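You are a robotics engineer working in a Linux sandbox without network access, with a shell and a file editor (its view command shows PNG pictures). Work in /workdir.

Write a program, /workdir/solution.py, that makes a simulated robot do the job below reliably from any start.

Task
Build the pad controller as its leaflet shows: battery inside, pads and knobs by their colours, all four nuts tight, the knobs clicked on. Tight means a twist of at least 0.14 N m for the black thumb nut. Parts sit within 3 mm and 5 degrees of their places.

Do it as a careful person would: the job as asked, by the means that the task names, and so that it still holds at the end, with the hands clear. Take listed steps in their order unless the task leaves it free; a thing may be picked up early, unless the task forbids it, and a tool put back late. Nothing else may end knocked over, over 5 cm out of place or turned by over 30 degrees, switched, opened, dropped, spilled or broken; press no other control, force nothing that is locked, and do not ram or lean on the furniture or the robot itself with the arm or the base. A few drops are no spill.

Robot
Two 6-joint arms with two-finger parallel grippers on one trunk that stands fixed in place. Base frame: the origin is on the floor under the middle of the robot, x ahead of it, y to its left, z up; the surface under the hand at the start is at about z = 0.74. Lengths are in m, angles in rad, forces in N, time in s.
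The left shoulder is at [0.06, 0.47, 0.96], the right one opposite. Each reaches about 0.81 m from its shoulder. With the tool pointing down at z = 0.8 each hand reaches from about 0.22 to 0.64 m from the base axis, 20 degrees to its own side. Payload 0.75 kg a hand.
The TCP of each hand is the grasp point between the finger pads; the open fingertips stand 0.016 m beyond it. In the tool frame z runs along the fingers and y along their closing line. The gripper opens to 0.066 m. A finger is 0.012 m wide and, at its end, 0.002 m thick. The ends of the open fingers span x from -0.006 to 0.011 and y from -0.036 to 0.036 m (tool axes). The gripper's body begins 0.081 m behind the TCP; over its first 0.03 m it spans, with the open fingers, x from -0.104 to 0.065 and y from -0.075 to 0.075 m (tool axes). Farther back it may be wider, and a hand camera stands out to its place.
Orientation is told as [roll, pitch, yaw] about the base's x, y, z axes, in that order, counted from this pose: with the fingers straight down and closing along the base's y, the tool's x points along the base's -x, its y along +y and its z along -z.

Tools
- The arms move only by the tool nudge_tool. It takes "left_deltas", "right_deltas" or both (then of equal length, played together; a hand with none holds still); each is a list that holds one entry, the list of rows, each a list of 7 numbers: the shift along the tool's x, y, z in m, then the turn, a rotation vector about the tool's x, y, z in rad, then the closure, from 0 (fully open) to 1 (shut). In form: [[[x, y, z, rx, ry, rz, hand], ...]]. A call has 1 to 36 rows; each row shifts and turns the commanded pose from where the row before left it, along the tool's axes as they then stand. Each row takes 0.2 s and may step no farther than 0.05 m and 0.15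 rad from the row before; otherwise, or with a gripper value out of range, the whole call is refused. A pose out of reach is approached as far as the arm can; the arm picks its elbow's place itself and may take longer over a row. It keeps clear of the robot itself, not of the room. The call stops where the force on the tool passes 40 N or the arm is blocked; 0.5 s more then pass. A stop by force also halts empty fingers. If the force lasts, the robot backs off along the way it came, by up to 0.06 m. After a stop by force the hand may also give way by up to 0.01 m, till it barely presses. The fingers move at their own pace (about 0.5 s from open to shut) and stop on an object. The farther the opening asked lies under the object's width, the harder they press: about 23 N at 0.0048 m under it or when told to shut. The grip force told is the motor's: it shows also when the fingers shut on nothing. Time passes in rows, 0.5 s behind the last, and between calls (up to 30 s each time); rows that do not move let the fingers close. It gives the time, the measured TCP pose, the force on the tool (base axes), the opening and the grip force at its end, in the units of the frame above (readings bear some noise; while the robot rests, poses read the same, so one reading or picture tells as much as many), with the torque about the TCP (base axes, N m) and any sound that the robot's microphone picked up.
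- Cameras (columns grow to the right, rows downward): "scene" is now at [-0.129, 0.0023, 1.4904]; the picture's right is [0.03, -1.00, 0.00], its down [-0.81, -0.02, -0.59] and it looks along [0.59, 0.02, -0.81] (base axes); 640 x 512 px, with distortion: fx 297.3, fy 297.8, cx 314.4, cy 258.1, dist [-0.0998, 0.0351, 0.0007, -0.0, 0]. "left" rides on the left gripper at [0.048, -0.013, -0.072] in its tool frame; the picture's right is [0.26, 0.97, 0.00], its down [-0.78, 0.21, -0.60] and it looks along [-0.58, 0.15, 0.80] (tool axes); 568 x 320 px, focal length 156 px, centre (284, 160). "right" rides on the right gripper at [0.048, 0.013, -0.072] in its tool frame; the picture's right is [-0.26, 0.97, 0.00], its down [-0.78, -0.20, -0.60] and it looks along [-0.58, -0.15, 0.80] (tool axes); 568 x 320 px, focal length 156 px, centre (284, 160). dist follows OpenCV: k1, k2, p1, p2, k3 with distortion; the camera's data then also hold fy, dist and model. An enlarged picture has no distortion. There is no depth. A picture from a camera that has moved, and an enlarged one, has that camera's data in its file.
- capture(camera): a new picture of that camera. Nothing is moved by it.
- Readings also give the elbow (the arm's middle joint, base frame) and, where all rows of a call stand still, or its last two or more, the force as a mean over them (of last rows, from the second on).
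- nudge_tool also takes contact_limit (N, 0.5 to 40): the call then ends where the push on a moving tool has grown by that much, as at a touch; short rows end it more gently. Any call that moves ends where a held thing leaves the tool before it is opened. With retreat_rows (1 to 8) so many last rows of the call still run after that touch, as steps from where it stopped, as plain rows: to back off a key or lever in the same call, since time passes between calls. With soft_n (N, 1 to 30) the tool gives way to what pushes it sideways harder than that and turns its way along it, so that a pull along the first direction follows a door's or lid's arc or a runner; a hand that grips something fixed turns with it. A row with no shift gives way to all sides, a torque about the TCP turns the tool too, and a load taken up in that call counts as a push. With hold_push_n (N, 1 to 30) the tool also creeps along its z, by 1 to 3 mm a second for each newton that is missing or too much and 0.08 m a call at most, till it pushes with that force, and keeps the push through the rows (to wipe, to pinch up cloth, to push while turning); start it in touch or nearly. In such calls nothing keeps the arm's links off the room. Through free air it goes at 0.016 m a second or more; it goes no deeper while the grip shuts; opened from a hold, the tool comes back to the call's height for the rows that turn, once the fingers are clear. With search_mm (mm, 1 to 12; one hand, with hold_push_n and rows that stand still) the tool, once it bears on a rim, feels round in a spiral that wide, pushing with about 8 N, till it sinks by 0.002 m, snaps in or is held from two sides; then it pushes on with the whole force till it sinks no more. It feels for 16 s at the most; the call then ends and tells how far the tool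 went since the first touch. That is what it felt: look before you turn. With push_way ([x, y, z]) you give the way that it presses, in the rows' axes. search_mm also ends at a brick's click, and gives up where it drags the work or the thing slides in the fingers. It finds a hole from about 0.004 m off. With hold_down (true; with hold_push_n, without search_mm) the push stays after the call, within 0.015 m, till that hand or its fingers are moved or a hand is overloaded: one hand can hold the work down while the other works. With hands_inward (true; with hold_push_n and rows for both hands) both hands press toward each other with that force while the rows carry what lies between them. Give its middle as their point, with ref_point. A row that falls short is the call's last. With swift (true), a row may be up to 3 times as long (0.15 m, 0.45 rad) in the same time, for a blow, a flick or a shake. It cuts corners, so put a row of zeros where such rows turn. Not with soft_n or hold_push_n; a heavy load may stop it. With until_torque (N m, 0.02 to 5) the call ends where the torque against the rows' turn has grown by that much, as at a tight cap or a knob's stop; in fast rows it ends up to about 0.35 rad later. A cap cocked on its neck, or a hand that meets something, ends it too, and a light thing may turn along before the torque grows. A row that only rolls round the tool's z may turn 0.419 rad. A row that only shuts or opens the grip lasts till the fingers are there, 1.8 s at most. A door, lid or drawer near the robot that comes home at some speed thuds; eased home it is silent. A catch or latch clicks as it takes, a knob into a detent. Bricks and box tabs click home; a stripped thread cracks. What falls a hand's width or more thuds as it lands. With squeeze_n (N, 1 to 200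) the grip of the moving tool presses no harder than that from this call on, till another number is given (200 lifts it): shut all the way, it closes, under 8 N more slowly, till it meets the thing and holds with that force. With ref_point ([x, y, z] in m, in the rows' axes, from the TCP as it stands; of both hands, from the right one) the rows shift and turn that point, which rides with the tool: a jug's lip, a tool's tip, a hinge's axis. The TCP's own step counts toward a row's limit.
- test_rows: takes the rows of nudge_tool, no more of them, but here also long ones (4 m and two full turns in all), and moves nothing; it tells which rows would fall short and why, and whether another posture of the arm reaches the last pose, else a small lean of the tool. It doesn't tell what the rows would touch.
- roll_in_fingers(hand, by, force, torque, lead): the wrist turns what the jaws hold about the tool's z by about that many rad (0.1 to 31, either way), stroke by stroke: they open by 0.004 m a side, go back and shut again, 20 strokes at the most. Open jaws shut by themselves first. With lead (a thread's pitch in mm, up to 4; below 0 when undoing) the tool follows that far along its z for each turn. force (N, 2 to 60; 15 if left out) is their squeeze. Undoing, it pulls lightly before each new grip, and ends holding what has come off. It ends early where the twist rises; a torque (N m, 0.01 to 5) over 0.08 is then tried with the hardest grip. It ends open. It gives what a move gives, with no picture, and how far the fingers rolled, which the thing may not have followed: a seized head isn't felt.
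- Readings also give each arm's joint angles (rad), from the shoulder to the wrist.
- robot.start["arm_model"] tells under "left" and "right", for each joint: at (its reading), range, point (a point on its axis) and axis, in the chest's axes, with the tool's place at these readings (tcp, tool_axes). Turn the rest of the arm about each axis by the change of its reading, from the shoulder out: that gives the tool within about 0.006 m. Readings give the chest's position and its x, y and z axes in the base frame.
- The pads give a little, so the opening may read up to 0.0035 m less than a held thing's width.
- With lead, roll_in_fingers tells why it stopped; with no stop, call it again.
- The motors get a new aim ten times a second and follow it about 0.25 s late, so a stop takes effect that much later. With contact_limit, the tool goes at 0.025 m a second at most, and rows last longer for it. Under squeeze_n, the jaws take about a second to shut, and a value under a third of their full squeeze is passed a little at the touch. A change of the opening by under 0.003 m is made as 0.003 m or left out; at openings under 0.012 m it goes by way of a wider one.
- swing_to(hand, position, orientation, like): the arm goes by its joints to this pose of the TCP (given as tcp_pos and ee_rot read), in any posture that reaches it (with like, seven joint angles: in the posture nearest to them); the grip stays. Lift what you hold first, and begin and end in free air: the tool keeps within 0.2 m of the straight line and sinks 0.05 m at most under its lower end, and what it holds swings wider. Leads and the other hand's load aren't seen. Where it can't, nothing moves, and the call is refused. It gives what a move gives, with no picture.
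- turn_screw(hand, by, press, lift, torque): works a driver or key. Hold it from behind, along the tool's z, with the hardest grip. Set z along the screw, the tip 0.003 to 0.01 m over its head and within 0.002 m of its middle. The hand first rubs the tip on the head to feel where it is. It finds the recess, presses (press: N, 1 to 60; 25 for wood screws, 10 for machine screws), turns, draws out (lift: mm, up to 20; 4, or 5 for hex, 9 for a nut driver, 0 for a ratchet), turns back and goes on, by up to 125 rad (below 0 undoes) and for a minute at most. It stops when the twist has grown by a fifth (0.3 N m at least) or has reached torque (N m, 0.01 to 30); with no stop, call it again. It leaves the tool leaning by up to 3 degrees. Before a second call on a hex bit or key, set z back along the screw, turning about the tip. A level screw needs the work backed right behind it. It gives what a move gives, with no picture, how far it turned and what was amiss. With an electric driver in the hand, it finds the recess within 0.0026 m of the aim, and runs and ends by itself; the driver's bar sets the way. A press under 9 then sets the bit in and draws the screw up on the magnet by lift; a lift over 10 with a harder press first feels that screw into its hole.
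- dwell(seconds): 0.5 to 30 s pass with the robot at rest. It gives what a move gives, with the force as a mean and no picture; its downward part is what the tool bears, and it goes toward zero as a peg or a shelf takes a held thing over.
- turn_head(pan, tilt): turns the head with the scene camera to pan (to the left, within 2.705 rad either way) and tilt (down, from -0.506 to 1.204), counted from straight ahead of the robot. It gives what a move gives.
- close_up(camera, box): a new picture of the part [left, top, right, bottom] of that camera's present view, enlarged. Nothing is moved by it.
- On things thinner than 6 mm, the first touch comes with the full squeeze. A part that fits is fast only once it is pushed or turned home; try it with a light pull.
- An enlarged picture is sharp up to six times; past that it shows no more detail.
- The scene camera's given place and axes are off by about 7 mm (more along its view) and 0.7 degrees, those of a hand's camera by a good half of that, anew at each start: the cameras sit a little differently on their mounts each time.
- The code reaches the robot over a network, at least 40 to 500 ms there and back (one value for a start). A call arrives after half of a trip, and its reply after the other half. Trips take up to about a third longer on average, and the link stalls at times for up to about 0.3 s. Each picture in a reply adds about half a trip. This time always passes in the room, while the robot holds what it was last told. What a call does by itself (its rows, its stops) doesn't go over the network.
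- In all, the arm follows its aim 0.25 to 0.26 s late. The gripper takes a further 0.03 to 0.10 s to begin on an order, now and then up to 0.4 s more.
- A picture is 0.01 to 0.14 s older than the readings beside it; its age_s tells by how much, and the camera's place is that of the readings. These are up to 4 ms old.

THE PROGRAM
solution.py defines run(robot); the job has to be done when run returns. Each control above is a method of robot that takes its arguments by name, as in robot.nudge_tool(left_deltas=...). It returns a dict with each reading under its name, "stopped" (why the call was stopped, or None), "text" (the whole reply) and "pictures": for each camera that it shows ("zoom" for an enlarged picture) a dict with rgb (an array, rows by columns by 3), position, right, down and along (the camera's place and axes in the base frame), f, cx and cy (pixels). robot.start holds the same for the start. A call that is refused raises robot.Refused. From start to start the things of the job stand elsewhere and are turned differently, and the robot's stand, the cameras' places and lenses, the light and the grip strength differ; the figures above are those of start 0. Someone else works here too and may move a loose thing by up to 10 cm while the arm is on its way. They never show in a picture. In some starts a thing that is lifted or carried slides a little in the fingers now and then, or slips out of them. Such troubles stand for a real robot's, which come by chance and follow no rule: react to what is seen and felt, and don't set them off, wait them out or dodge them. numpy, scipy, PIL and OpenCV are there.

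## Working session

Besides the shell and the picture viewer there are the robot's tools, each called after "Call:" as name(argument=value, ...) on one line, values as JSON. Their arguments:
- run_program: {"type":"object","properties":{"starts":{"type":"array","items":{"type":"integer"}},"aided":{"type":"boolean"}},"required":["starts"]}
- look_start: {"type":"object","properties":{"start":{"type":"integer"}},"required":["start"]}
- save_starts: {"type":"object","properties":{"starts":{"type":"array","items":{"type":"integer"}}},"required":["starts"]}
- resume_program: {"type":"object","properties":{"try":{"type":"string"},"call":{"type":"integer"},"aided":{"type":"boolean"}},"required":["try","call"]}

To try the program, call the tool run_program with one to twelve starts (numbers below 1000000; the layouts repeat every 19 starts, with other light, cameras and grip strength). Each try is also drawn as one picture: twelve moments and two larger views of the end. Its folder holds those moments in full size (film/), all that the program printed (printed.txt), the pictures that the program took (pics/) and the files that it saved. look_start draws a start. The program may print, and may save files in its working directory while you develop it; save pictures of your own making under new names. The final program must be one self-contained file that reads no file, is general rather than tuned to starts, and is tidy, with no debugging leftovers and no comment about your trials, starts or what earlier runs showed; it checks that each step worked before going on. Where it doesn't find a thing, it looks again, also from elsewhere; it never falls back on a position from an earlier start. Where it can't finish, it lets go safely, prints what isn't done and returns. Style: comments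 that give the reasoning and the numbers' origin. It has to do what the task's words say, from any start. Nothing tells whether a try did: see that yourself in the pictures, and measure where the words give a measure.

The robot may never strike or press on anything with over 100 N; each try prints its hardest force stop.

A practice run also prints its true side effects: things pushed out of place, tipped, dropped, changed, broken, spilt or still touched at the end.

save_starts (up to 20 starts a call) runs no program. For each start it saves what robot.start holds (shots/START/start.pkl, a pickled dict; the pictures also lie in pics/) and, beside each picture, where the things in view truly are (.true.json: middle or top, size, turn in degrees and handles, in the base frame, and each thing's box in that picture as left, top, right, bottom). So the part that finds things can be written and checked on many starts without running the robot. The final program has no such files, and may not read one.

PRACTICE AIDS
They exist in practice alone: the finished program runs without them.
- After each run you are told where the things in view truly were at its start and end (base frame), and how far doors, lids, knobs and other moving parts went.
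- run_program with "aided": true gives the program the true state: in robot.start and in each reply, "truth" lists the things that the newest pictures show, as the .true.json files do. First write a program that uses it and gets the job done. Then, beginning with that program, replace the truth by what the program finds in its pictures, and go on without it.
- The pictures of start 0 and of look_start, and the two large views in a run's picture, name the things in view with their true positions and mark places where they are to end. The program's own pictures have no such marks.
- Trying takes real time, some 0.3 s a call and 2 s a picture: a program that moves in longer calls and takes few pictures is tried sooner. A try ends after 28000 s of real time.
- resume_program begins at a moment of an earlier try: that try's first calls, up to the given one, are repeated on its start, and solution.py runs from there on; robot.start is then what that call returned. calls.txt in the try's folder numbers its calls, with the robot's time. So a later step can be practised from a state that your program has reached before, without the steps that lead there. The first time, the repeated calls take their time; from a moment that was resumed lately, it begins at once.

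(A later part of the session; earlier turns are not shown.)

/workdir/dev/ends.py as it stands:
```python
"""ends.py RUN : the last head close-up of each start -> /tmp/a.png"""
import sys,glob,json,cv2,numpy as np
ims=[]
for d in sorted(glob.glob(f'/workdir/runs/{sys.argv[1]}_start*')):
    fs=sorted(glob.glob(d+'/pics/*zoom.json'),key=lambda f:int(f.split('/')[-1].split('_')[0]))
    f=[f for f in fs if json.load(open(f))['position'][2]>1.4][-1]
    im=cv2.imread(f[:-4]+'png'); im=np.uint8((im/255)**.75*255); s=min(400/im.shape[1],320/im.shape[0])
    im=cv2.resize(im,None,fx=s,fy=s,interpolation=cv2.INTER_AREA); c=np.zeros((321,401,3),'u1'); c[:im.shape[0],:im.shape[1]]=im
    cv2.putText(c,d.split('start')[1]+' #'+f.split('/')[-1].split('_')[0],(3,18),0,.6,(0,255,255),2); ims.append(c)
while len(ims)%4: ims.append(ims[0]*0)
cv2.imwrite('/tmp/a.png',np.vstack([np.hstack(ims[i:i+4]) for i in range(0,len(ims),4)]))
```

Call:
run_program(starts=[310,311,314,315,316,317,318,319,320,326,327,328])

```text
start 310: the program ran to its end; ended at 1582 s after 1400 calls; force stops 0; side effects: none; picture: runs/050_start310/film.png
truly, at the start (base frame, m): pad controller case middle [0.563, 0.018, 0.765], turned 91.0 degrees; block battery middle [0.443, -0.017, 0.748], turned 52.0 degrees; green circuit board middle [0.475, 0.272, 0.768], turned 162.0 degrees; red drum pad middle [0.305, 0.075, 0.747], turned -95.0 degrees; yellow drum pad middle [0.349, 0.026, 0.747], turned 92.0 degrees; green drum pad middle [0.3, 0.339, 0.747], turned -78.0 degrees; blue drum pad middle [0.389, 0.229, 0.747], turned -80.0 degrees; blue drum pad middle [0.285, 0.18, 0.747], turned -114.0 degrees; red drum pad middle [0.309, 0.258, 0.747], turned -77.0 degrees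; green drum pad middle [0.452, 0.143, 0.747], turned -11.0 degrees; white face plate middle [0.562, -0.281, 0.759], turned -92.0 degrees; black thumb nut middle [0.4, -0.09, 0.747], turned -58.0 degrees; black thumb nut middle [0.552, -0.125, 0.747], turned -28.0 degrees; black thumb nut middle [0.459, -0.336, 0.747], turned -5.0 degrees; black thumb nut middle [0.375, -0.3, 0.747], turned -12.0 degrees; small orange knob middle [0.401, -0.223, 0.748], turned 115.0 degrees
truly, at the end (base frame, m): pad controller case middle [0.351, -0.026, 0.765], turned 90.0 degrees; block battery middle [0.352, -0.025, 0.755], turned 90.0 degrees; green circuit board middle [0.352, -0.026, 0.779], turned 90.0 degrees; red drum pad middle [0.351, -0.079, 0.777], turned 0.0 degrees; yellow drum pad middle [0.35, -0.044, 0.777], turned 90.0 degrees; green drum pad middle [0.393, 0.028, 0.777], turned 0.0 degrees; blue drum pad middle [0.35, 0.028, 0.777], turned -90.0 degrees; blue drum pad middle [0.394, -0.079, 0.777], turned 90.0 degrees; red drum pad middle [0.394, -0.043, 0.777], turned 0.0 degrees; yellow drum pad middle [0.394, -0.007, 0.777], turned -89.0 degrees; green drum pad middle [0.35, -0.007, 0.777], turned 0.0 degrees; white face plate middle [0.352, -0.025, 0.778], turned 90.0 degrees; black thumb nut middle [0.293, 0.06, 0.786], turned -45.0 degrees; black thumb nut middle [0.409, 0.06, 0.786], turned -15.0 degrees; black thumb nut middle [0.294, -0.112, 0.786], turned 6.0 degrees; black thumb nut middle [0.41, -0.112, 0.786], turned -28.0 degrees
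Trouble: the battery is not where it was.
The pad controller is built.

start 311: the program ran to its end; ended at 2195 s after 1618 calls; force stops 0; side effects: none; picture: runs/050_start311/film.png
truly, at the start (base frame, m): pad controller case middle [0.563, -0.101, 0.765], turned 90.0 degrees; block battery middle [0.4, -0.072, 0.748], turned -173.0 degrees; green circuit board middle [0.525, 0.221, 0.765], turned -13.0 degrees; red drum pad middle [0.441, 0.073, 0.747], turned -177.0 degrees; yellow drum pad middle [0.388, 0.016, 0.747], turned -80.0 degrees; green drum pad middle [0.373, 0.09, 0.747], turned 38.0 degrees; blue drum pad middle [0.368, 0.162, 0.747], turned -69.0 degrees; blue drum pad middle [0.315, -0.021, 0.747], turned 6.0 degrees; red drum pad middle [0.306, 0.217, 0.747], turned 14.0 degrees; green drum pad middle [0.454, 0.024, 0.747], turned 72.0 degrees; white face plate middle [0.595, -0.358, 0.759], turned -86.0 degrees; black thumb nut middle [0.411, -0.158, 0.747], turned -3.0 degrees; black thumb nut middle [0.382, -0.23, 0.747], turned 48.0 degrees; black thumb nut middle [0.393, -0.31, 0.747], turned -57.0 degrees; black thumb nut middle [0.485, -0.409, 0.747], turned 62.0 degrees; small orange knob middle [0.323, -0.077, 0.748], turned 37.0 degrees
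truly, at the end (base frame, m): pad controller case middle [0.364, 0.004, 0.765], turned 90.0 degrees; block battery middle [0.364, 0.004, 0.755], turned 90.0 degrees; green circuit board middle [0.364, 0.005, 0.779], turned 90.0 degrees; red drum pad middle [0.406, -0.013, 0.777], turned -90.0 degrees; yellow drum pad middle [0.362, -0.013, 0.777], turned -91.0 degrees; green drum pad middle [0.406, 0.059, 0.777], turned 90.0 degrees; blue drum pad middle [0.363, 0.059, 0.777], turned 0.0 degrees; blue drum pad middle [0.406, -0.049, 0.777], turned 0.0 degrees; red drum pad middle [0.362, -0.049, 0.777], turned 90.0 degrees; yellow drum pad middle [0.407, 0.023, 0.777], turned 180.0 degrees; green drum pad middle [0.362, 0.022, 0.777], turned 90.0 degrees; white face plate middle [0.365, 0.005, 0.778], turned 90.0 degrees; black thumb nut middle [0.422, 0.09, 0.786], turned -101.0 degrees; black thumb nut middle [0.306, 0.09, 0.786], turned 3.0 degrees; black thumb nut middle [0.306, -0.082, 0.786], turned -54.0 degrees; black thumb nut middle [0.422, -0.082, 0.786], turned 77.0 degrees
The pad controller is built.

start 314: the program ran to its end; ended at 2163 s after 1666 calls; force stops 1, the hardest at 40 N; side effects: none; picture: runs/050_start314/film.png
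truly, at the start (base frame, m): pad controller case middle [0.54, -0.005, 0.765], turned -90.0 degrees; block battery middle [0.403, 0.014, 0.748], turned 25.0 degrees; green circuit board middle [0.458, 0.227, 0.768], turned -179.0 degrees; red drum pad middle [0.345, 0.186, 0.747], turned -63.0 degrees; yellow drum pad middle [0.355, 0.123, 0.747], turned 61.0 degrees; green drum pad middle [0.291, 0.323, 0.747], turned 44.0 degrees; blue drum pad middle [0.289, 0.129, 0.747], turned -88.0 degrees; red drum pad middle [0.298, 0.266, 0.747], turned 140.0 degrees; yellow drum pad middle [0.363, 0.348, 0.747], turned -48.0 degrees; white face plate middle [0.564, -0.244, 0.759], turned -99.0 degrees; black thumb nut middle [0.364, -0.095, 0.747], turned 5.0 degrees; black thumb nut middle [0.367, -0.054, 0.747], turned 91.0 degrees; black thumb nut middle [0.359, -0.163, 0.747], turned 132.0 degrees; black thumb nut middle [0.392, -0.208, 0.747], turned -51.0 degrees; small orange knob middle [0.335, 0.023, 0.748], turned 71.0 degrees; small black knob middle [0.322, -0.272, 0.748], turned 100.0 degrees
truly, at the end (base frame, m): pad controller case middle [0.36, -0.085, 0.765], turned 3.0 degrees; block battery middle [0.361, -0.085, 0.755], turned 1.0 degrees; green circuit board middle [0.36, -0.084, 0.779], turned 3.0 degrees; red drum pad middle [0.344, -0.127, 0.777], turned 3.0 degrees; yellow drum pad middle [0.38, -0.125, 0.777], turned -178.0 degrees; green drum pad middle [0.377, -0.081, 0.777], turned 93.0 degrees; blue drum pad middle [0.414, -0.079, 0.777], turned -87.0 degrees; blue drum pad middle [0.308, -0.129, 0.777], turned 3.0 degrees; red drum pad middle [0.305, -0.084, 0.777], turned -87.0 degrees; yellow drum pad middle [0.341, -0.083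, 0.777], turned 4.0 degrees; green drum pad middle [0.415, -0.123, 0.777], turned -177.0 degrees; white face plate middle [0.36, -0.084, 0.778], turned 3.0 degrees; black thumb nut middle [0.271, -0.031, 0.786], turned -2.0 degrees; black thumb nut middle [0.277, -0.147, 0.786], turned 63.0 degrees; black thumb nut middle [0.443, -0.022, 0.786], turned 126.0 degrees; black thumb nut middle [0.449, -0.138, 0.786], turned -90.0 degrees
Trouble: the right arm stopped in row 13 (right hand): the held thing left the tool.
Trouble: the right arm stopped in row 1 (right hand): the held thing left the tool.
Trouble: the yellow pad sits so in the fingers that its place is out of reach.
Trouble: the left arm stopped in row 6 (left hand): the force on the tool passed its limit at 40 N (the readings are from after the stop).
The pad controller is built.

start 315: the program ran to its end; ended at 2003 s after 1516 calls; force stops 0; side effects: none; picture: runs/050_start315/film.png
truly, at the start (base frame, m): pad controller case middle [0.572, -0.046, 0.765], turned 2.0 degrees; block battery middle [0.419, 0.005, 0.748], turned 72.0 degrees; green circuit board middle [0.514, 0.222, 0.762], turned -77.0 degrees; red drum pad middle [0.477, 0.076, 0.747], turned -90.0 degrees; yellow drum pad middle [0.354, 0.034, 0.747], turned -37.0 degrees; green drum pad middle [0.351, 0.295, 0.747], turned -148.0 degrees; blue drum pad middle [0.538, 0.102, 0.747], turned 23.0 degrees; blue drum pad middle [0.302, 0.248, 0.747], turned -91.0 degrees; red drum pad middle [0.337, 0.165, 0.747], turned -92.0 degrees; yellow drum pad middle [0.39, 0.239, 0.747], turned 120.0 degrees; green drum pad middle [0.345, 0.093, 0.747], turned -110.0 degrees; white face plate middle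 [0.546, -0.246, 0.759], turned -93.0 degrees; black thumb nut middle [0.384, -0.082, 0.747], turned 2.0 degrees; black thumb nut middle [0.425, -0.108, 0.747], turned 4.0 degrees; black thumb nut middle [0.384, -0.182, 0.747], turned 103.0 degrees; black thumb nut middle [0.33, -0.257, 0.747], turned -135.0 degrees
truly, at the end (base frame, m): pad controller case middle [0.34, 0.027, 0.765], turned 89.0 degrees; block battery middle [0.341, 0.026, 0.756], turned 89.0 degrees; green circuit board middle [0.34, 0.026, 0.779], turned 89.0 degrees; red drum pad middle [0.338, -0.028, 0.777], turned -90.0 degrees; yellow drum pad middle [0.338, 0.007, 0.777], turned -1.0 degrees; green drum pad middle [0.383, 0.08, 0.777], turned -90.0 degrees; blue drum pad middle [0.382, -0.028, 0.777], turned -1.0 degrees; blue drum pad middle [0.338, 0.08, 0.777], turned -90.0 degrees; red drum pad middle [0.382, 0.007, 0.777], turned -90.0 degrees; yellow drum pad middle [0.382, 0.044, 0.777], turned 179.0 degrees; green drum pad middle [0.338, 0.044, 0.777], turned -90.0 degrees; white face plate middle [0.34, 0.026, 0.778], turned 89.0 degrees; black thumb nut middle [0.283, 0.113, 0.786], turned -69.0 degrees; black thumb nut middle [0.399, 0.112, 0.786], turned 78.0 degrees; black thumb nut middle [0.282, -0.059, 0.786], turned 106.0 degrees; black thumb nut middle [0.398, -0.06, 0.786], turned -147.0 degrees
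Trouble: the nut is not where it was.
Trouble: the nut sits so in the fingers that its place is out of reach.
The pad controller is built.

start 316: the program ran to its end; ended at 1741 s after 1532 calls; force stops 0; side effects: none; picture: runs/050_start316/film.png
truly, at the start (base frame, m): pad controller case middle [0.552, -0.002, 0.765], turned -90.0 degrees; block battery middle [0.357, 0.074, 0.748], turned -161.0 degrees; green circuit board middle [0.374, 0.375, 0.762], turned 87.0 degrees; red drum pad middle [0.462, 0.187, 0.747], turned 165.0 degrees; yellow drum pad middle [0.334, 0.242, 0.747], turned 81.0 degrees; blue drum pad middle [0.444, 0.235, 0.747], turned -84.0 degrees; blue drum pad middle [0.371, 0.187, 0.747], turned -163.0 degrees; red drum pad middle [0.315, 0.178, 0.747], turned 82.0 degrees; green drum pad middle [0.433, 0.05, 0.747], turned 21.0 degrees; white face plate middle [0.575, -0.258, 0.759], turned -95.0 degrees; black thumb nut middle [0.345, -0.123, 0.747], turned -49.0 degrees; black thumb nut middle [0.357, -0.019, 0.747], turned 73.0 degrees; black thumb nut middle [0.443, -0.161, 0.747], turned -22.0 degrees; black thumb nut middle [0.397, -0.239, 0.747], turned -83.0 degrees; small orange knob middle [0.431, -0.03, 0.748], turned -65.0 degrees; small black knob middle [0.361, -0.335, 0.748], turned -145.0 degrees
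truly, at the end (base frame, m): pad controller case middle [0.372, -0.008, 0.765], turned 178.0 degrees; block battery middle [0.372, -0.007, 0.755], turned 178.0 degrees; green circuit board middle [0.373, -0.008, 0.779], turned 178.0 degrees; red drum pad middle [0.393, 0.034, 0.777], turned 178.0 degrees; yellow drum pad middle [0.391, -0.01, 0.777], turned -2.0 degrees; green drum pad middle [0.32, 0.037, 0.777], turned 88.0 degrees; blue drum pad middle [0.428, 0.032, 0.777], turned -92.0 degrees; blue drum pad middle [0.318, -0.008, 0.777], turned 178.0 degrees; red drum pad middle [0.426, -0.012, 0.777], turned -2.0 degrees; yellow drum pad middle [0.357, 0.035, 0.777], turned 88.0 degrees; green drum pad middle [0.354, -0.009, 0.777], turned -2.0 degrees; white face plate middle [0.373, -0.007, 0.778], turned 178.0 degrees; black thumb nut middle [0.46, 0.047, 0.786], turned -142.0 degrees; black thumb nut middle [0.289, 0.053, 0.786], turned -7.0 degrees; black thumb nut middle [0.284, -0.062, 0.786], turned -23.0 degrees; black thumb nut middle [0.456, -0.069, 0.786], turned -100.0 degrees
The pad controller is built.

start 317: the program ran to its end; ended at 1682 s after 1484 calls; force stops 0; side effects: none; picture: runs/050_start317/film.png
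truly, at the start (base frame, m): pad controller case middle [0.583, 0.031, 0.765], turned 90.0 degrees; block battery middle [0.397, 0.059, 0.748], turned -142.0 degrees; green circuit board middle [0.637, 0.282, 0.769], turned -142.0 degrees; red drum pad middle [0.386, 0.158, 0.747], turned -104.0 degrees; yellow drum pad middle [0.335, -0.01, 0.747], turned -72.0 degrees; green drum pad middle [0.335, 0.327, 0.747], turned -107.0 degrees; blue drum pad middle [0.396, 0.209, 0.747], turned 159.0 degrees; blue drum pad middle [0.336, 0.154, 0.747], turned -5.0 degrees; red drum pad middle [0.333, 0.226, 0.747], turned -23.0 degrees; yellow drum pad middle [0.449, 0.289, 0.747], turned -109.0 degrees; green drum pad middle [0.402, -0.004, 0.747], turned -151.0 degrees; white face plate middle [0.601, -0.278, 0.759], turned -95.0 degrees; black thumb nut middle [0.472, -0.028, 0.747], turned 166.0 degrees; black thumb nut middle [0.392, -0.125, 0.747], turned -151.0 degrees; black thumb nut middle [0.297, -0.096, 0.747], turned -167.0 degrees; black thumb nut middle [0.482, -0.252, 0.747], turned -28.0 degrees
truly, at the end (base frame, m): pad controller case middle [0.338, 0.001, 0.765], turned 88.0 degrees; block battery middle [0.338, 0.002, 0.755], turned 88.0 degrees; green circuit board middle [0.338, 0.002, 0.779], turned 88.0 degrees; red drum pad middle [0.334, -0.053, 0.777], turned -92.0 degrees; yellow drum pad middle [0.335, -0.017, 0.777], turned -92.0 degrees; green drum pad middle [0.383, 0.054, 0.777], turned -3.0 degrees; blue drum pad middle [0.338, 0.055, 0.777], turned 177.0 degrees; blue drum pad middle [0.378, -0.054, 0.777], turned 88.0 degrees; red drum pad middle [0.38, -0.019, 0.777], turned -92.0 degrees; yellow drum pad middle [0.381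, 0.017, 0.777], turned -92.0 degrees; green drum pad middle [0.337, 0.019, 0.777], turned 178.0 degrees; white face plate middle [0.337, 0.001, 0.778], turned 88.0 degrees; black thumb nut middle [0.283, 0.09, 0.786], turned -176.0 degrees; black thumb nut middle [0.399, 0.085, 0.786], turned 119.0 degrees; black thumb nut middle [0.276, -0.082, 0.786], turned 166.0 degrees; black thumb nut middle [0.392, -0.087, 0.786], turned -10.0 degrees
Trouble: the right arm stopped in row 1 (right hand): the held thing left the tool.
The pad controller is built.

start 318: the program ran to its end; ended at 2279 s after 1520 calls; force stops 0; side effects: none; picture: runs/050_start318/film.png
truly, at the start (base frame, m): pad controller case middle [0.572, 0.012, 0.765], turned -90.0 degrees; block battery middle [0.432, -0.003, 0.748], turned 103.0 degrees; green circuit board middle [0.568, 0.338, 0.761], turned 20.0 degrees; red drum pad middle [0.423, 0.163, 0.747], turned 10.0 degrees; yellow drum pad middle [0.319, 0.153, 0.747], turned -126.0 degrees; green drum pad middle [0.281, 0.341, 0.747], turned 79.0 degrees; blue drum pad middle [0.448, 0.117, 0.747], turned 100.0 degrees; blue drum pad middle [0.285, 0.239, 0.747], turned 85.0 degrees; red drum pad middle [0.356, 0.226, 0.747], turned -116.0 degrees; yellow drum pad middle [0.372, 0.314, 0.747], turned -92.0 degrees; green drum pad middle [0.455, 0.057, 0.747], turned 166.0 degrees; white face plate middle [0.577, -0.26, 0.759], turned -86.0 degrees; black thumb nut middle [0.459, -0.072, 0.747], turned -30.0 degrees; black thumb nut middle [0.414, -0.091, 0.747], turned 39.0 degrees; black thumb nut middle [0.38, -0.194, 0.747], turned 154.0 degrees; black thumb nut middle [0.423, -0.339, 0.747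], turned 29.0 degrees
truly, at the end (base frame, m): pad controller case middle [0.346, 0.007, 0.765], turned -89.0 degrees; block battery middle [0.346, 0.008, 0.756], turned -89.0 degrees; green circuit board middle [0.346, 0.007, 0.779], turned -90.0 degrees; red drum pad middle [0.304, 0.024, 0.777], turned 0.0 degrees; yellow drum pad middle [0.304, -0.012, 0.777], turned -180.0 degrees; green drum pad middle [0.348, -0.011, 0.777], turned -89.0 degrees; blue drum pad middle [0.349, -0.047, 0.777], turned -180.0 degrees; blue drum pad middle [0.304, 0.06, 0.777], turned 90.0 degrees; red drum pad middle [0.348, 0.061, 0.777], turned -90.0 degrees; yellow drum pad middle [0.348, 0.024, 0.777], turned -90.0 degrees; green drum pad middle [0.305, -0.048, 0.777], turned -180.0 degrees; white face plate middle [0.346, 0.007, 0.778], turned -89.0 degrees; black thumb nut middle [0.406, -0.078, 0.786], turned -58.0 degrees; black thumb nut middle [0.403, 0.094, 0.786], turned -49.0 degrees; black thumb nut middle [0.287, 0.092, 0.786], turned 95.0 degrees; black thumb nut middle [0.29, -0.08, 0.786], turned 30.0 degrees
Trouble: the purple knob is not where it was.
Trouble: the left arm stopped in row 8 (left hand): the held thing left the tool.
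The pad controller is built.

start 319: the program ran to its end; ended at 2038 s after 1440 calls; force stops 0; side effects: none; picture: runs/050_start319/film.png
truly, at the start (base frame, m): pad controller case middle [0.494, 0.006, 0.765], turned 2.0 degrees; block battery middle [0.347, -0.094, 0.748], turned -98.0 degrees; green circuit board middle [0.517, 0.316, 0.751], turned 64.0 degrees; red drum pad middle [0.445, 0.156, 0.747], turned -168.0 degrees; yellow drum pad middle [0.321, -0.021, 0.747], turned -113.0 degrees; green drum pad middle [0.333, 0.266, 0.747], turned 44.0 degrees; blue drum pad middle [0.373, 0.203, 0.747], turned 177.0 degrees; blue drum pad middle [0.323, 0.112, 0.747], turned -66.0 degrees; red drum pad middle [0.32, 0.198, 0.747], turned -112.0 degrees; yellow drum pad middle [0.388, 0.251, 0.747], turned -90.0 degrees; green drum pad middle [0.32, 0.05, 0.747], turned -134.0 degrees; white face plate middle [0.575, -0.285, 0.759], turned -77.0 degrees; black thumb nut middle [0.505, -0.138, 0.747], turned -96.0 degrees; black thumb nut middle [0.442, -0.104, 0.747], turned -48.0 degrees; black thumb nut middle [0.418, -0.163, 0.747], turned 65.0 degrees; black thumb nut middle [0.317, -0.273, 0.747], turned -96.0 degrees
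truly, at the end (base frame, m): pad controller case middle [0.367, -0.015, 0.765], turned 103.0 degrees; block battery middle [0.367, -0.016, 0.755], turned 103.0 degrees; green circuit board middle [0.367, -0.015, 0.779], turned 102.0 degrees; red drum pad middle [0.377, -0.068, 0.777], turned 102.0 degrees; yellow drum pad middle [0.369, -0.033, 0.777], turned -167.0 degrees; green drum pad middle [0.397, 0.047, 0.777], turned -168.0 degrees; blue drum pad middle [0.354, 0.037, 0.777], turned -168.0 degrees; blue drum pad middle [0.42, -0.059, 0.777], turned 12.0 degrees; red drum pad middle [0.412, -0.024, 0.777], turned 102.0 degrees; yellow drum pad middle [0.405, 0.012, 0.777], turned 12.0 degrees; green drum pad middle [0.361, 0.002, 0.777], turned -77.0 degrees; white face plate middle [0.366, -0.014, 0.778], turned 103.0 degrees; black thumb nut middle [0.405, 0.082, 0.786], turned -149.0 degrees; black thumb nut middle [0.329, -0.112, 0.786], turned -65.0 degrees; black thumb nut middle [0.292, 0.056, 0.786], turned 50.0 degrees; black thumb nut middle [0.443, -0.086, 0.786], turned -109.0 degrees
Trouble: the red pad is not where it was.
The pad controller is built.

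start 320: the program ran to its end; ended at 1899 s after 1361 calls; force stops 0; side effects: none; picture: runs/050_start320/film.png
truly, at the start (base frame, m): pad controller case middle [0.585, 0.036, 0.765], turned -79.0 degrees; block battery middle [0.375, 0.16, 0.748], turned 118.0 degrees; green circuit board middle [0.556, 0.323, 0.768], turned 139.0 degrees; red drum pad middle [0.46, 0.159, 0.747], turned 157.0 degrees; yellow drum pad middle [0.29, 0.082, 0.747], turned 174.0 degrees; green drum pad middle [0.284, 0.345, 0.747], turned 115.0 degrees; blue drum pad middle [0.388, 0.243, 0.747], turned 141.0 degrees; blue drum pad middle [0.368, 0.093, 0.747], turned -147.0 degrees; red drum pad middle [0.283, 0.203, 0.747], turned -88.0 degrees; yellow drum pad middle [0.318, 0.271, 0.747], turned 121.0 degrees; green drum pad middle [0.458, 0.053, 0.747], turned -156.0 degrees; white face plate middle [0.599, -0.262, 0.759], turned -91.0 degrees; black thumb nut middle [0.419, -0.029, 0.747], turned -4.0 degrees; black thumb nut middle [0.486, -0.207, 0.747], turned -17.0 degrees; black thumb nut middle [0.381, -0.1, 0.747], turned 108.0 degrees; black thumb nut middle [0.409, -0.201, 0.747], turned -63.0 degrees
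truly, at the end (base frame, m): pad controller case middle [0.365, 0.0, 0.765], turned -179.0 degrees; block battery middle [0.364, 0.001, 0.756], turned -179.0 degrees; green circuit board middle [0.364, 0.0, 0.779], turned -179.0 degrees; red drum pad middle [0.418, -0.002, 0.777], turned -179.0 degrees; yellow drum pad middle [0.346, 0.041, 0.777], turned 1.0 degrees; green drum pad middle [0.31, 0.041, 0.777], turned 1.0 degrees; blue drum pad middle [0.418, 0.042, 0.777], turned 91.0 degrees; blue drum pad middle [0.311, -0.003, 0.777], turned -179.0 degrees; red drum pad middle [0.382, 0.042, 0.777], turned 1.0 degrees; yellow drum pad middle [0.383, -0.002, 0.777], turned -179.0 degrees; green drum pad middle [0.346, -0.002, 0.777], turned -179.0 degrees; white face plate middle [0.364, 0.0, 0.778], turned -179.0 degrees; black thumb nut middle [0.278, 0.057, 0.786], turned -2.0 degrees; black thumb nut middle [0.452, -0.057, 0.786], turned -48.0 degrees; black thumb nut middle [0.45, 0.059, 0.786], turned 33.0 degrees; black thumb nut middle [0.28, -0.059, 0.786], turned -45.0 degrees
The pad controller is built.

start 326: the program ran to its end; ended at 1671 s after 1454 calls; force stops 0; side effects: none; picture: runs/050_start326/film.png
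truly, at the start (base frame, m): pad controller case middle [0.615, 0.136, 0.765], turned -96.0 degrees; block battery middle [0.392, 0.111, 0.748], turned 138.0 degrees; green circuit board middle [0.553, 0.393, 0.768], turned -56.0 degrees; red drum pad middle [0.374, 0.297, 0.747], turned -64.0 degrees; yellow drum pad middle [0.467, 0.144, 0.747], turned -143.0 degrees; green drum pad middle [0.445, 0.442, 0.747], turned -77.0 degrees; blue drum pad middle [0.448, 0.295, 0.747], turned -103.0 degrees; blue drum pad middle [0.387, 0.407, 0.747], turned 117.0 degrees; red drum pad middle [0.395, 0.349, 0.747], turned 33.0 degrees; green drum pad middle [0.409, 0.208, 0.747], turned -65.0 degrees; white face plate middle [0.617, -0.116, 0.759], turned -89.0 degrees; black thumb nut middle [0.489, 0.005, 0.747], turned -5.0 degrees; black thumb nut middle [0.473, 0.074, 0.747], turned 107.0 degrees; black thumb nut middle [0.434, -0.076, 0.747], turned -129.0 degrees; black thumb nut middle [0.475, -0.251, 0.747], turned -31.0 degrees; small orange knob middle [0.386, -0.029, 0.748], turned -133.0 degrees
truly, at the end (base frame, m): pad controller case middle [0.364, -0.021, 0.765], turned -90.0 degrees; block battery middle [0.365, -0.023, 0.756], turned -90.0 degrees; green circuit board middle [0.364, -0.022, 0.779], turned -90.0 degrees; red drum pad middle [0.322, -0.004, 0.777], turned -90.0 degrees; yellow drum pad middle [0.322, -0.04, 0.777], turned -180.0 degrees; green drum pad middle [0.366, -0.04, 0.777], turned 90.0 degrees; blue drum pad middle [0.366, -0.076, 0.777], turned -90.0 degrees; blue drum pad middle [0.322, 0.032, 0.777], turned 90.0 degrees; red drum pad middle [0.366, 0.032, 0.777], turned 1.0 degrees; yellow drum pad middle [0.366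, -0.004, 0.777], turned -90.0 degrees; green drum pad middle [0.322, -0.076, 0.777], turned 0.0 degrees; white face plate middle [0.364, -0.022, 0.778], turned -90.0 degrees; black thumb nut middle [0.306, 0.065, 0.786], turned -127.0 degrees; black thumb nut middle [0.422, 0.065, 0.786], turned 93.0 degrees; black thumb nut middle [0.422, -0.107, 0.786], turned -152.0 degrees; black thumb nut middle [0.306, -0.107, 0.786], turned -17.0 degrees
Trouble: the nut is not where it was.
The pad controller is built.

start 327: the program ran to its end; ended at 2017 s after 1516 calls; force stops 0; side effects: none; picture: runs/050_start327/film.png
truly, at the start (base frame, m): pad controller case middle [0.64, -0.105, 0.765], turned -90.0 degrees; block battery middle [0.508, -0.144, 0.748], turned 33.0 degrees; green circuit board middle [0.702, 0.161, 0.767], turned 98.0 degrees; red drum pad middle [0.458, -0.007, 0.747], turned -81.0 degrees; yellow drum pad middle [0.503, 0.077, 0.747], turned 22.0 degrees; green drum pad middle [0.405, 0.273, 0.747], turned 88.0 degrees; blue drum pad middle [0.474, 0.137, 0.747], turned -69.0 degrees; blue drum pad middle [0.406, 0.015, 0.747], turned -9.0 degrees; red drum pad middle [0.399, 0.129, 0.747], turned 74.0 degrees; yellow drum pad middle [0.413, 0.206, 0.747], turned 57.0 degrees; green drum pad middle [0.584, 0.074, 0.747], turned -12.0 degrees; white face plate middle [0.631, -0.352, 0.759], turned -90.0 degrees; black thumb nut middle [0.537, -0.072, 0.747], turned 5.0 degrees; black thumb nut middle [0.493, -0.211, 0.747], turned 86.0 degrees; black thumb nut middle [0.462, -0.284, 0.747], turned -149.0 degrees; black thumb nut middle [0.502, -0.338, 0.747], turned 170.0 degrees
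truly, at the end (base frame, m): pad controller case middle [0.435, -0.012, 0.765], turned 88.0 degrees; block battery middle [0.435, -0.013, 0.755], turned 87.0 degrees; green circuit board middle [0.436, -0.013, 0.779], turned 88.0 degrees; red drum pad middle [0.431, -0.067, 0.777], turned 178.0 degrees; yellow drum pad middle [0.433, -0.03, 0.777], turned -3.0 degrees; green drum pad middle [0.48, 0.04, 0.777], turned 175.0 degrees; blue drum pad middle [0.475, -0.068, 0.777], turned -92.0 degrees; blue drum pad middle [0.436, 0.041, 0.777], turned -3.0 degrees; red drum pad middle [0.477, -0.032, 0.777], turned 86.0 degrees; yellow drum pad middle [0.478, 0.004, 0.777], turned -3.0 degrees; green drum pad middle [0.435, 0.006, 0.777], turned -92.0 degrees; white face plate middle [0.435, -0.013, 0.778], turned 88.0 degrees; black thumb nut middle [0.49, -0.101, 0.786], turned -81.0 degrees; black thumb nut middle [0.497, 0.071, 0.786], turned 17.0 degrees; black thumb nut middle [0.381, 0.076, 0.786], turned 179.0 degrees; black thumb nut middle [0.374, -0.096, 0.786], turned 179.0 degrees
Trouble: the nut is not where it was.
The pad controller is built.

start 328: the program ran to its end; ended at 2425 s after 1555 calls; force stops 0; side effects: none; picture: runs/050_start328/film.png
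truly, at the start (base frame, m): pad controller case middle [0.565, 0.09, 0.765], turned 97.0 degrees; block battery middle [0.303, 0.082, 0.748], turned -126.0 degrees; green circuit board middle [0.343, 0.38, 0.761], turned -106.0 degrees; red drum pad middle [0.372, 0.18, 0.747], turned 108.0 degrees; yellow drum pad middle [0.306, 0.156, 0.747], turned 147.0 degrees; green drum pad middle [0.387, 0.279, 0.747], turned 129.0 degrees; blue drum pad middle [0.446, 0.215, 0.747], turned 43.0 degrees; blue drum pad middle [0.324, 0.222, 0.747], turned -169.0 degrees; red drum pad middle [0.425, 0.372, 0.747], turned -114.0 degrees; yellow drum pad middle [0.328, 0.275, 0.748], turned -146.0 degrees; green drum pad middle [0.444, 0.088, 0.747], turned 38.0 degrees; white face plate middle [0.558, -0.164, 0.759], turned -91.0 degrees; black thumb nut middle [0.42, -0.04, 0.747], turned 160.0 degrees; black thumb nut middle [0.399, 0.024, 0.747], turned -111.0 degrees; black thumb nut middle [0.416, -0.174, 0.747], turned 51.0 degrees; black thumb nut middle [0.339, -0.232, 0.747], turned 106.0 degrees
truly, at the end (base frame, m): pad controller case middle [0.349, -0.059, 0.765], turned 88.0 degrees; green circuit board middle [0.349, -0.059, 0.779], turned 88.0 degrees; red drum pad middle [0.345, -0.114, 0.777], turned 178.0 degrees; yellow drum pad middle [0.346, -0.077, 0.777], turned -2.0 degrees; green drum pad middle [0.393, -0.007, 0.777], turned 177.0 degrees; blue drum pad middle [0.389, -0.114, 0.777], turned 88.0 degrees; blue drum pad middle [0.349, -0.006, 0.777], turned -92.0 degrees; red drum pad middle [0.39, -0.078, 0.777], turned -92.0 degrees; yellow drum pad middle [0.391, -0.043, 0.777], turned -2.0 degrees; green drum pad middle [0.347, -0.041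, 0.777], turned 88.0 degrees; white face plate middle [0.348, -0.059, 0.778], turned 88.0 degrees; black thumb nut middle [0.295, 0.029, 0.786], turned -135.0 degrees; black thumb nut middle [0.404, -0.147, 0.786], turned -171.0 degrees; black thumb nut middle [0.288, -0.143, 0.786], turned 15.0 degrees; black thumb nut middle [0.411, 0.024, 0.786], turned 1.0 degrees; small orange knob middle [0.306, 0.0, 0.788], turned 76.0 degrees
Trouble: the fingers closed to 0 mm on the plate.
The pad controller is built.
```

```bash
cd /workdir && python dev/ends.py 050 && cp /tmp/a.png keep/ends050.png; cat dev/check_end.py | head -50; ls runs/050_start314 | head -20; cmp solution.py dev/solution_run050.py && echo same
```

```text
"""check_end.py file : lines 'start | case x y yaw | name x y yaw | ...' (mm, deg) against the leaflet"""
import sys; sys.path.insert(0,'/workdir/dev')
import numpy as np, sol
P={c[0]:[np.array(s,float) for k,s in zip(sol.PAD_COLOURS,sol.SWITCHES) if k==c] for c in set(sol.PAD_COLOURS)}
P.update(n=[np.array(s,float) for s in sol.STUDS],B=[np.zeros(2)],C=[np.zeros(2)],P=[np.zeros(2)],
         O=[np.array(s,float) for k,s in zip(sol.KNOB_COLOURS,sol.SHAFTS) if k=='orange'])
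for l in open(sys.argv[1]):
    s,c,*rest=[x.split() for x in l.split('|')]
    x,y,a=map(float,c); R=np.array([[np.cos(np.radians(a)),np.sin(np.radians(a))],[-np.sin(np.radians(a)),np.cos(np.radians(a))]])
    D=[];A=[];used=set()
    for n,*v in rest:
        v=list(map(float,v)); p=R@(np.array(v[:2])-[x,y]); d=[np.linalg.norm(p-q) for q in P[n]]
        used.add((n,int(np.argmin(d)))); D.append(min(d))
        if len(v)>2: m=360 if n in 'BCP' else 90; A.append(abs((v[2]-a+m/2)%m-m/2))
    print(s[0],len(used),'places; worst %.1f mm %.0f deg'%(max(D),max(A)))
calls.txt
film
film.png
pics
printed.txt
solution.py
same
```

View /workdir/keep/ends050.png

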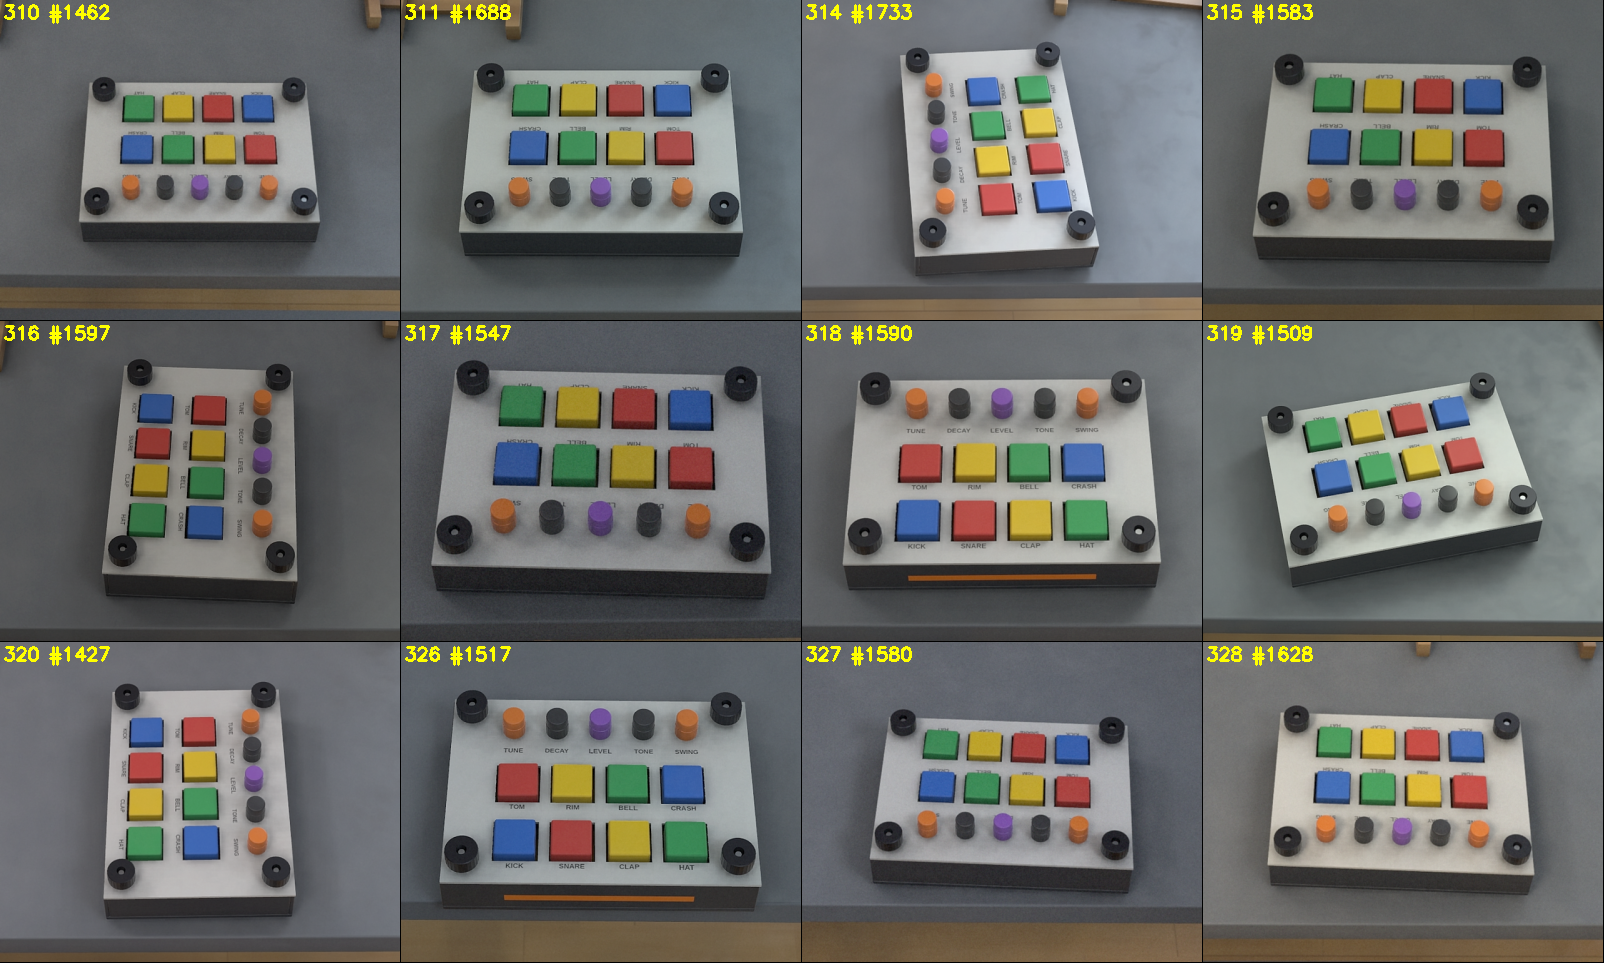

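```bash
cd /workdir && cat > /tmp/e050.txt <<'EOF'
310 | 351 -26 90 | B 352 -25 90 | C 352 -26 90 | r 351 -79 0 | y 350 -44 90 | g 393 28 0 | b 350 28 -90 | b 394 -79 90 | r 394 -43 0 | y 394 -7 -89 | g 350 -7 0 | P 352 -25 90 | n 293 60 | n 409 60 | n 294 -112 | n 410 -112
311 | 364 4 90 | B 364 4 90 | C 364 5 90 | r 406 -13 -90 | y 362 -13 -91 | g 406 59 90 | b 363 59 0 | b 406 -49 0 | r 362 -49 90 | y 407 23 180 | g 362 22 90 | P 365 5 90 | n 422 90 | n 306 90 | n 306 -82 | n 422 -82
314 | 360 -85 3 | B 361 -85 1 | C 360 -84 3 | r 344 -127 3 | y 380 -125 -178 | g 377 -81 93 | b 414 -79 -87 | b 308 -129 3 | r 305 -84 -87 | y 341 -83 4 | g 415 -123 -177 | P 360 -84 3 | n 271 -31 | n 277 -147 | n 443 -22 | n 449 -138
315 | 340 27 89 | B 341 26 89 | C 340 26 89 | r 338 -28 -90 | y 338 7 -1 | g 383 80 -90 | b 382 -28 -1 | b 338 80 -90 | r 382 7 -90 | y 382 44 179 | g 338 44 -90 | P 340 26 89 | n 283 113 | n 399 112 | n 282 -59 | n 398 -60
316 | 372 -8 178 | B 372 -7 178 | C 373 -8 178 | r 393 34 178 | y 391 -10 -2 | g 320 37 88 | b 428 32 -92 | b 318 -8 178 | r 426 -12 -2 | y 357 35 88 | g 354 -9 -2 | P 373 -7 178 | n 460 47 | n 289 53 | n 284 -62 | n 456 -69
317 | 338 1 88 | B 338 2 88 | C 338 2 88 | r 334 -53 -92 | y 335 -17 -92 | g 383 54 -3 | b 338 55 177 | b 378 -54 88 | r 380 -19 -92 | y 381 17 -92 | g 337 19 178 | P 337 1 88 | n 283 90 | n 399 85 | n 276 -82 | n 392 -87
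318 | 346 7 -89 | B 346 8 -89 | C 346 7 -90 | r 304 24 0 | y 304 -12 -180 | g 348 -11 -89 | b 349 -47 -180 | b 304 60 90 | r 348 61 -90 | y 348 24 -90 | g 305 -48 -180 | P 346 7 -89 | n 406 -78 | n 403 94 | n 287 92 | n 290 -80
319 | 367 -15 103 | B 367 -16 103 | C 367 -15 102 | r 377 -68 102 | y 369 -33 -167 | g 397 47 -168 | b 354 37 -168 | b 420 -59 12 | r 412 -24 102 | y 405 12 12 | g 361 2 -77 | P 366 -14 103 | n 405 82 | n 329 -112 | n 292 56 | n 443 -86
320 | 365 0 -179 | B 364 1 -179 | C 364 0 -179 | r 418 -2 -179 | y 346 41 1 | g 310 41 1 | b 418 42 91 | b 311 -3 -179 | r 382 42 1 | y 383 -2 -179 | g 346 -2 -179 | P 364 0 -179 | n 278 57 | n 452 -57 | n 450 59 | n 280 -59
326 | 364 -21 -90 | B 365 -23 -90 | C 364 -22 -90 | r 322 -4 -90 | y 322 -40 -180 | g 366 -40 90 | b 366 -76 -90 | b 322 32 90 | r 366 32 1 | y 366 -4 -90 | g 322 -76 0 | P 364 -22 -90 | n 306 65 | n 422 65 | n 422 -107 | n 306 -107
327 | 435 -12 88 | B 435 -13 87 | C 436 -13 88 | r 431 -67 178 | y 433 -30 -3 | g 480 40 175 | b 475 -68 -92 | b 436 41 -3 | r 477 -32 86 | y 478 4 -3 | g 435 6 -92 | P 435 -13 88 | n 490 -101 | n 497 71 | n 381 76 | n 374 -96
328 | 349 -59 88 | C 349 -59 88 | r 345 -114 178 | y 346 -77 -2 | g 393 -7 177 | b 389 -114 88 | b 349 -6 -92 | r 390 -78 -92 | y 391 -43 -2 | g 347 -41 88 | P 348 -59 88 | n 295 29 | n 404 -147 | n 288 -143 | n 411 24 | O 306 0
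EOF
python dev/check_end.py /tmp/e050.txt; for s in 314 315 317 318 328; do echo $s; cat runs/050_start$s/printed.txt | cut -c1-110; done >/dev/null; sed -n 1,20p solution.py; grep -n "def nip" -A32 solution.py
```

```text
310 15 places; worst 2.2 mm 1 deg
311 15 places; worst 1.4 mm 1 deg
314 15 places; worst 2.1 mm 2 deg
315 15 places; worst 2.1 mm 1 deg
316 15 places; worst 1.7 mm 0 deg
317 15 places; worst 1.4 mm 1 deg
318 15 places; worst 1.1 mm 1 deg
319 15 places; worst 1.4 mm 1 deg
320 15 places; worst 1.4 mm 0 deg
326 15 places; worst 2.2 mm 1 deg
327 15 places; worst 1.5 mm 3 deg
328 15 places; worst 1.4 mm 1 deg
"""Builds the pad controller as its leaflet shows: battery, board, pads, plate, nuts, knobs.

The kit's parts are modelled by their edges, and everything is measured by fitting these to enlarged
pictures. The head finds the parts. The hands' cameras first correct the arms' own readings, and then
measure each part, how it sits in the fingers, and its place in the case. A step counts as done once
it has been seen, felt or heard to have worked. After any trouble the hands put down what they hold,
the bench is looked over again, and the first step that isn't done is planned anew.
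"""

import collections
import contextlib
import functools
import itertools

import cv2
import numpy as np

MM = 1e-3
DEG = np.pi / 180
UP = np.array([0.0, 0.0, 1.0])
2116:    def nip(self, arm, slot, nut):
2117-        """Take the nut in the fingers' middle, twist till they slip, and tell the twist that it bore."""
2118-        arm.roll(min(0, STROKE / 2 - 0.7 - arm.rolled))
2119-        if self.gauge(arm, slot, nut) > 2 * MM:
2120-            return 0.0
2121-        arm.fingers_to(NIP_GAP)
2122-        arm.settle(self.above(arm, nut, 5 * MM, arm.rolled, 3 * MM), 0.9 * MM)
2123-        self.grip(arm, nut, NUT.size[0])
2124-        twists = []
2125-        # 0.6 rad takes the fingers over a rib of the knurl, where they hold best.
2126-        while len(twists) < 6 and max(twists, default=0) < 2.2 * TIGHT:
2127-            arm.roll(0.1)
2128-            twists.append(arm.torque[2] - ROLL_FRICTION)
2129-        arm.relax()
2130-        arm.fingers_to(NIP_GAP)
2131-        return np.mean(sorted(twists)[-2:])
2132-
2133-    def tighten(self, slot):
2134-        nut = Part(NUT, raised(self.bench.case.at @ slot.at, slot.let_go / 2))
2135-        arm = self.reach_for(nut, STRETCHED)
2136-        twist = 0.0
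2137-        # A reading is good to 0.025 N m; a weak grip that can't show a wide margin gets several goes.
2138-        for margin in (0.05, 0.045, 0.035, 0.025, 0.015):
2139-            if twist < SNUG - ROLL_FRICTION:
2140-                self.run_down(arm, slot, nut)
2141-            twist = self.nip(arm, slot, nut)
2142-            if twist > TIGHT + margin:
2143-                return self.withdraw(arm)
2144-        raise Trouble(f'the nut bore only {twist:.2f} N m')
2145-
2146-    def touch(self, arm, top):
2147-        """Come down on a part with shut fingers, and tell how far over `top` they met it."""
2148-        arm.fingers_to(0)
```

```bash
cd /workdir && cp -r runs/050_start314 keep/ && grep -v "nudge_tool$\|close_up$\|capture$\|turn_head$\|dwell$" runs/050_start314/calls.txt | head; sed -n 1,3p runs/050_start314/calls.txt; grep -n "turn_head" runs/050_start314/calls.txt | awk '{printf "%s@%s ", $1, $2}' | cut -c1-900; ls runs/050_start314/pics | wc -l
```

```text
1 1.2 s turn_head
2 1.4 s capture
3 5.0 s nudge_tool
1:1@1.2 
770
```

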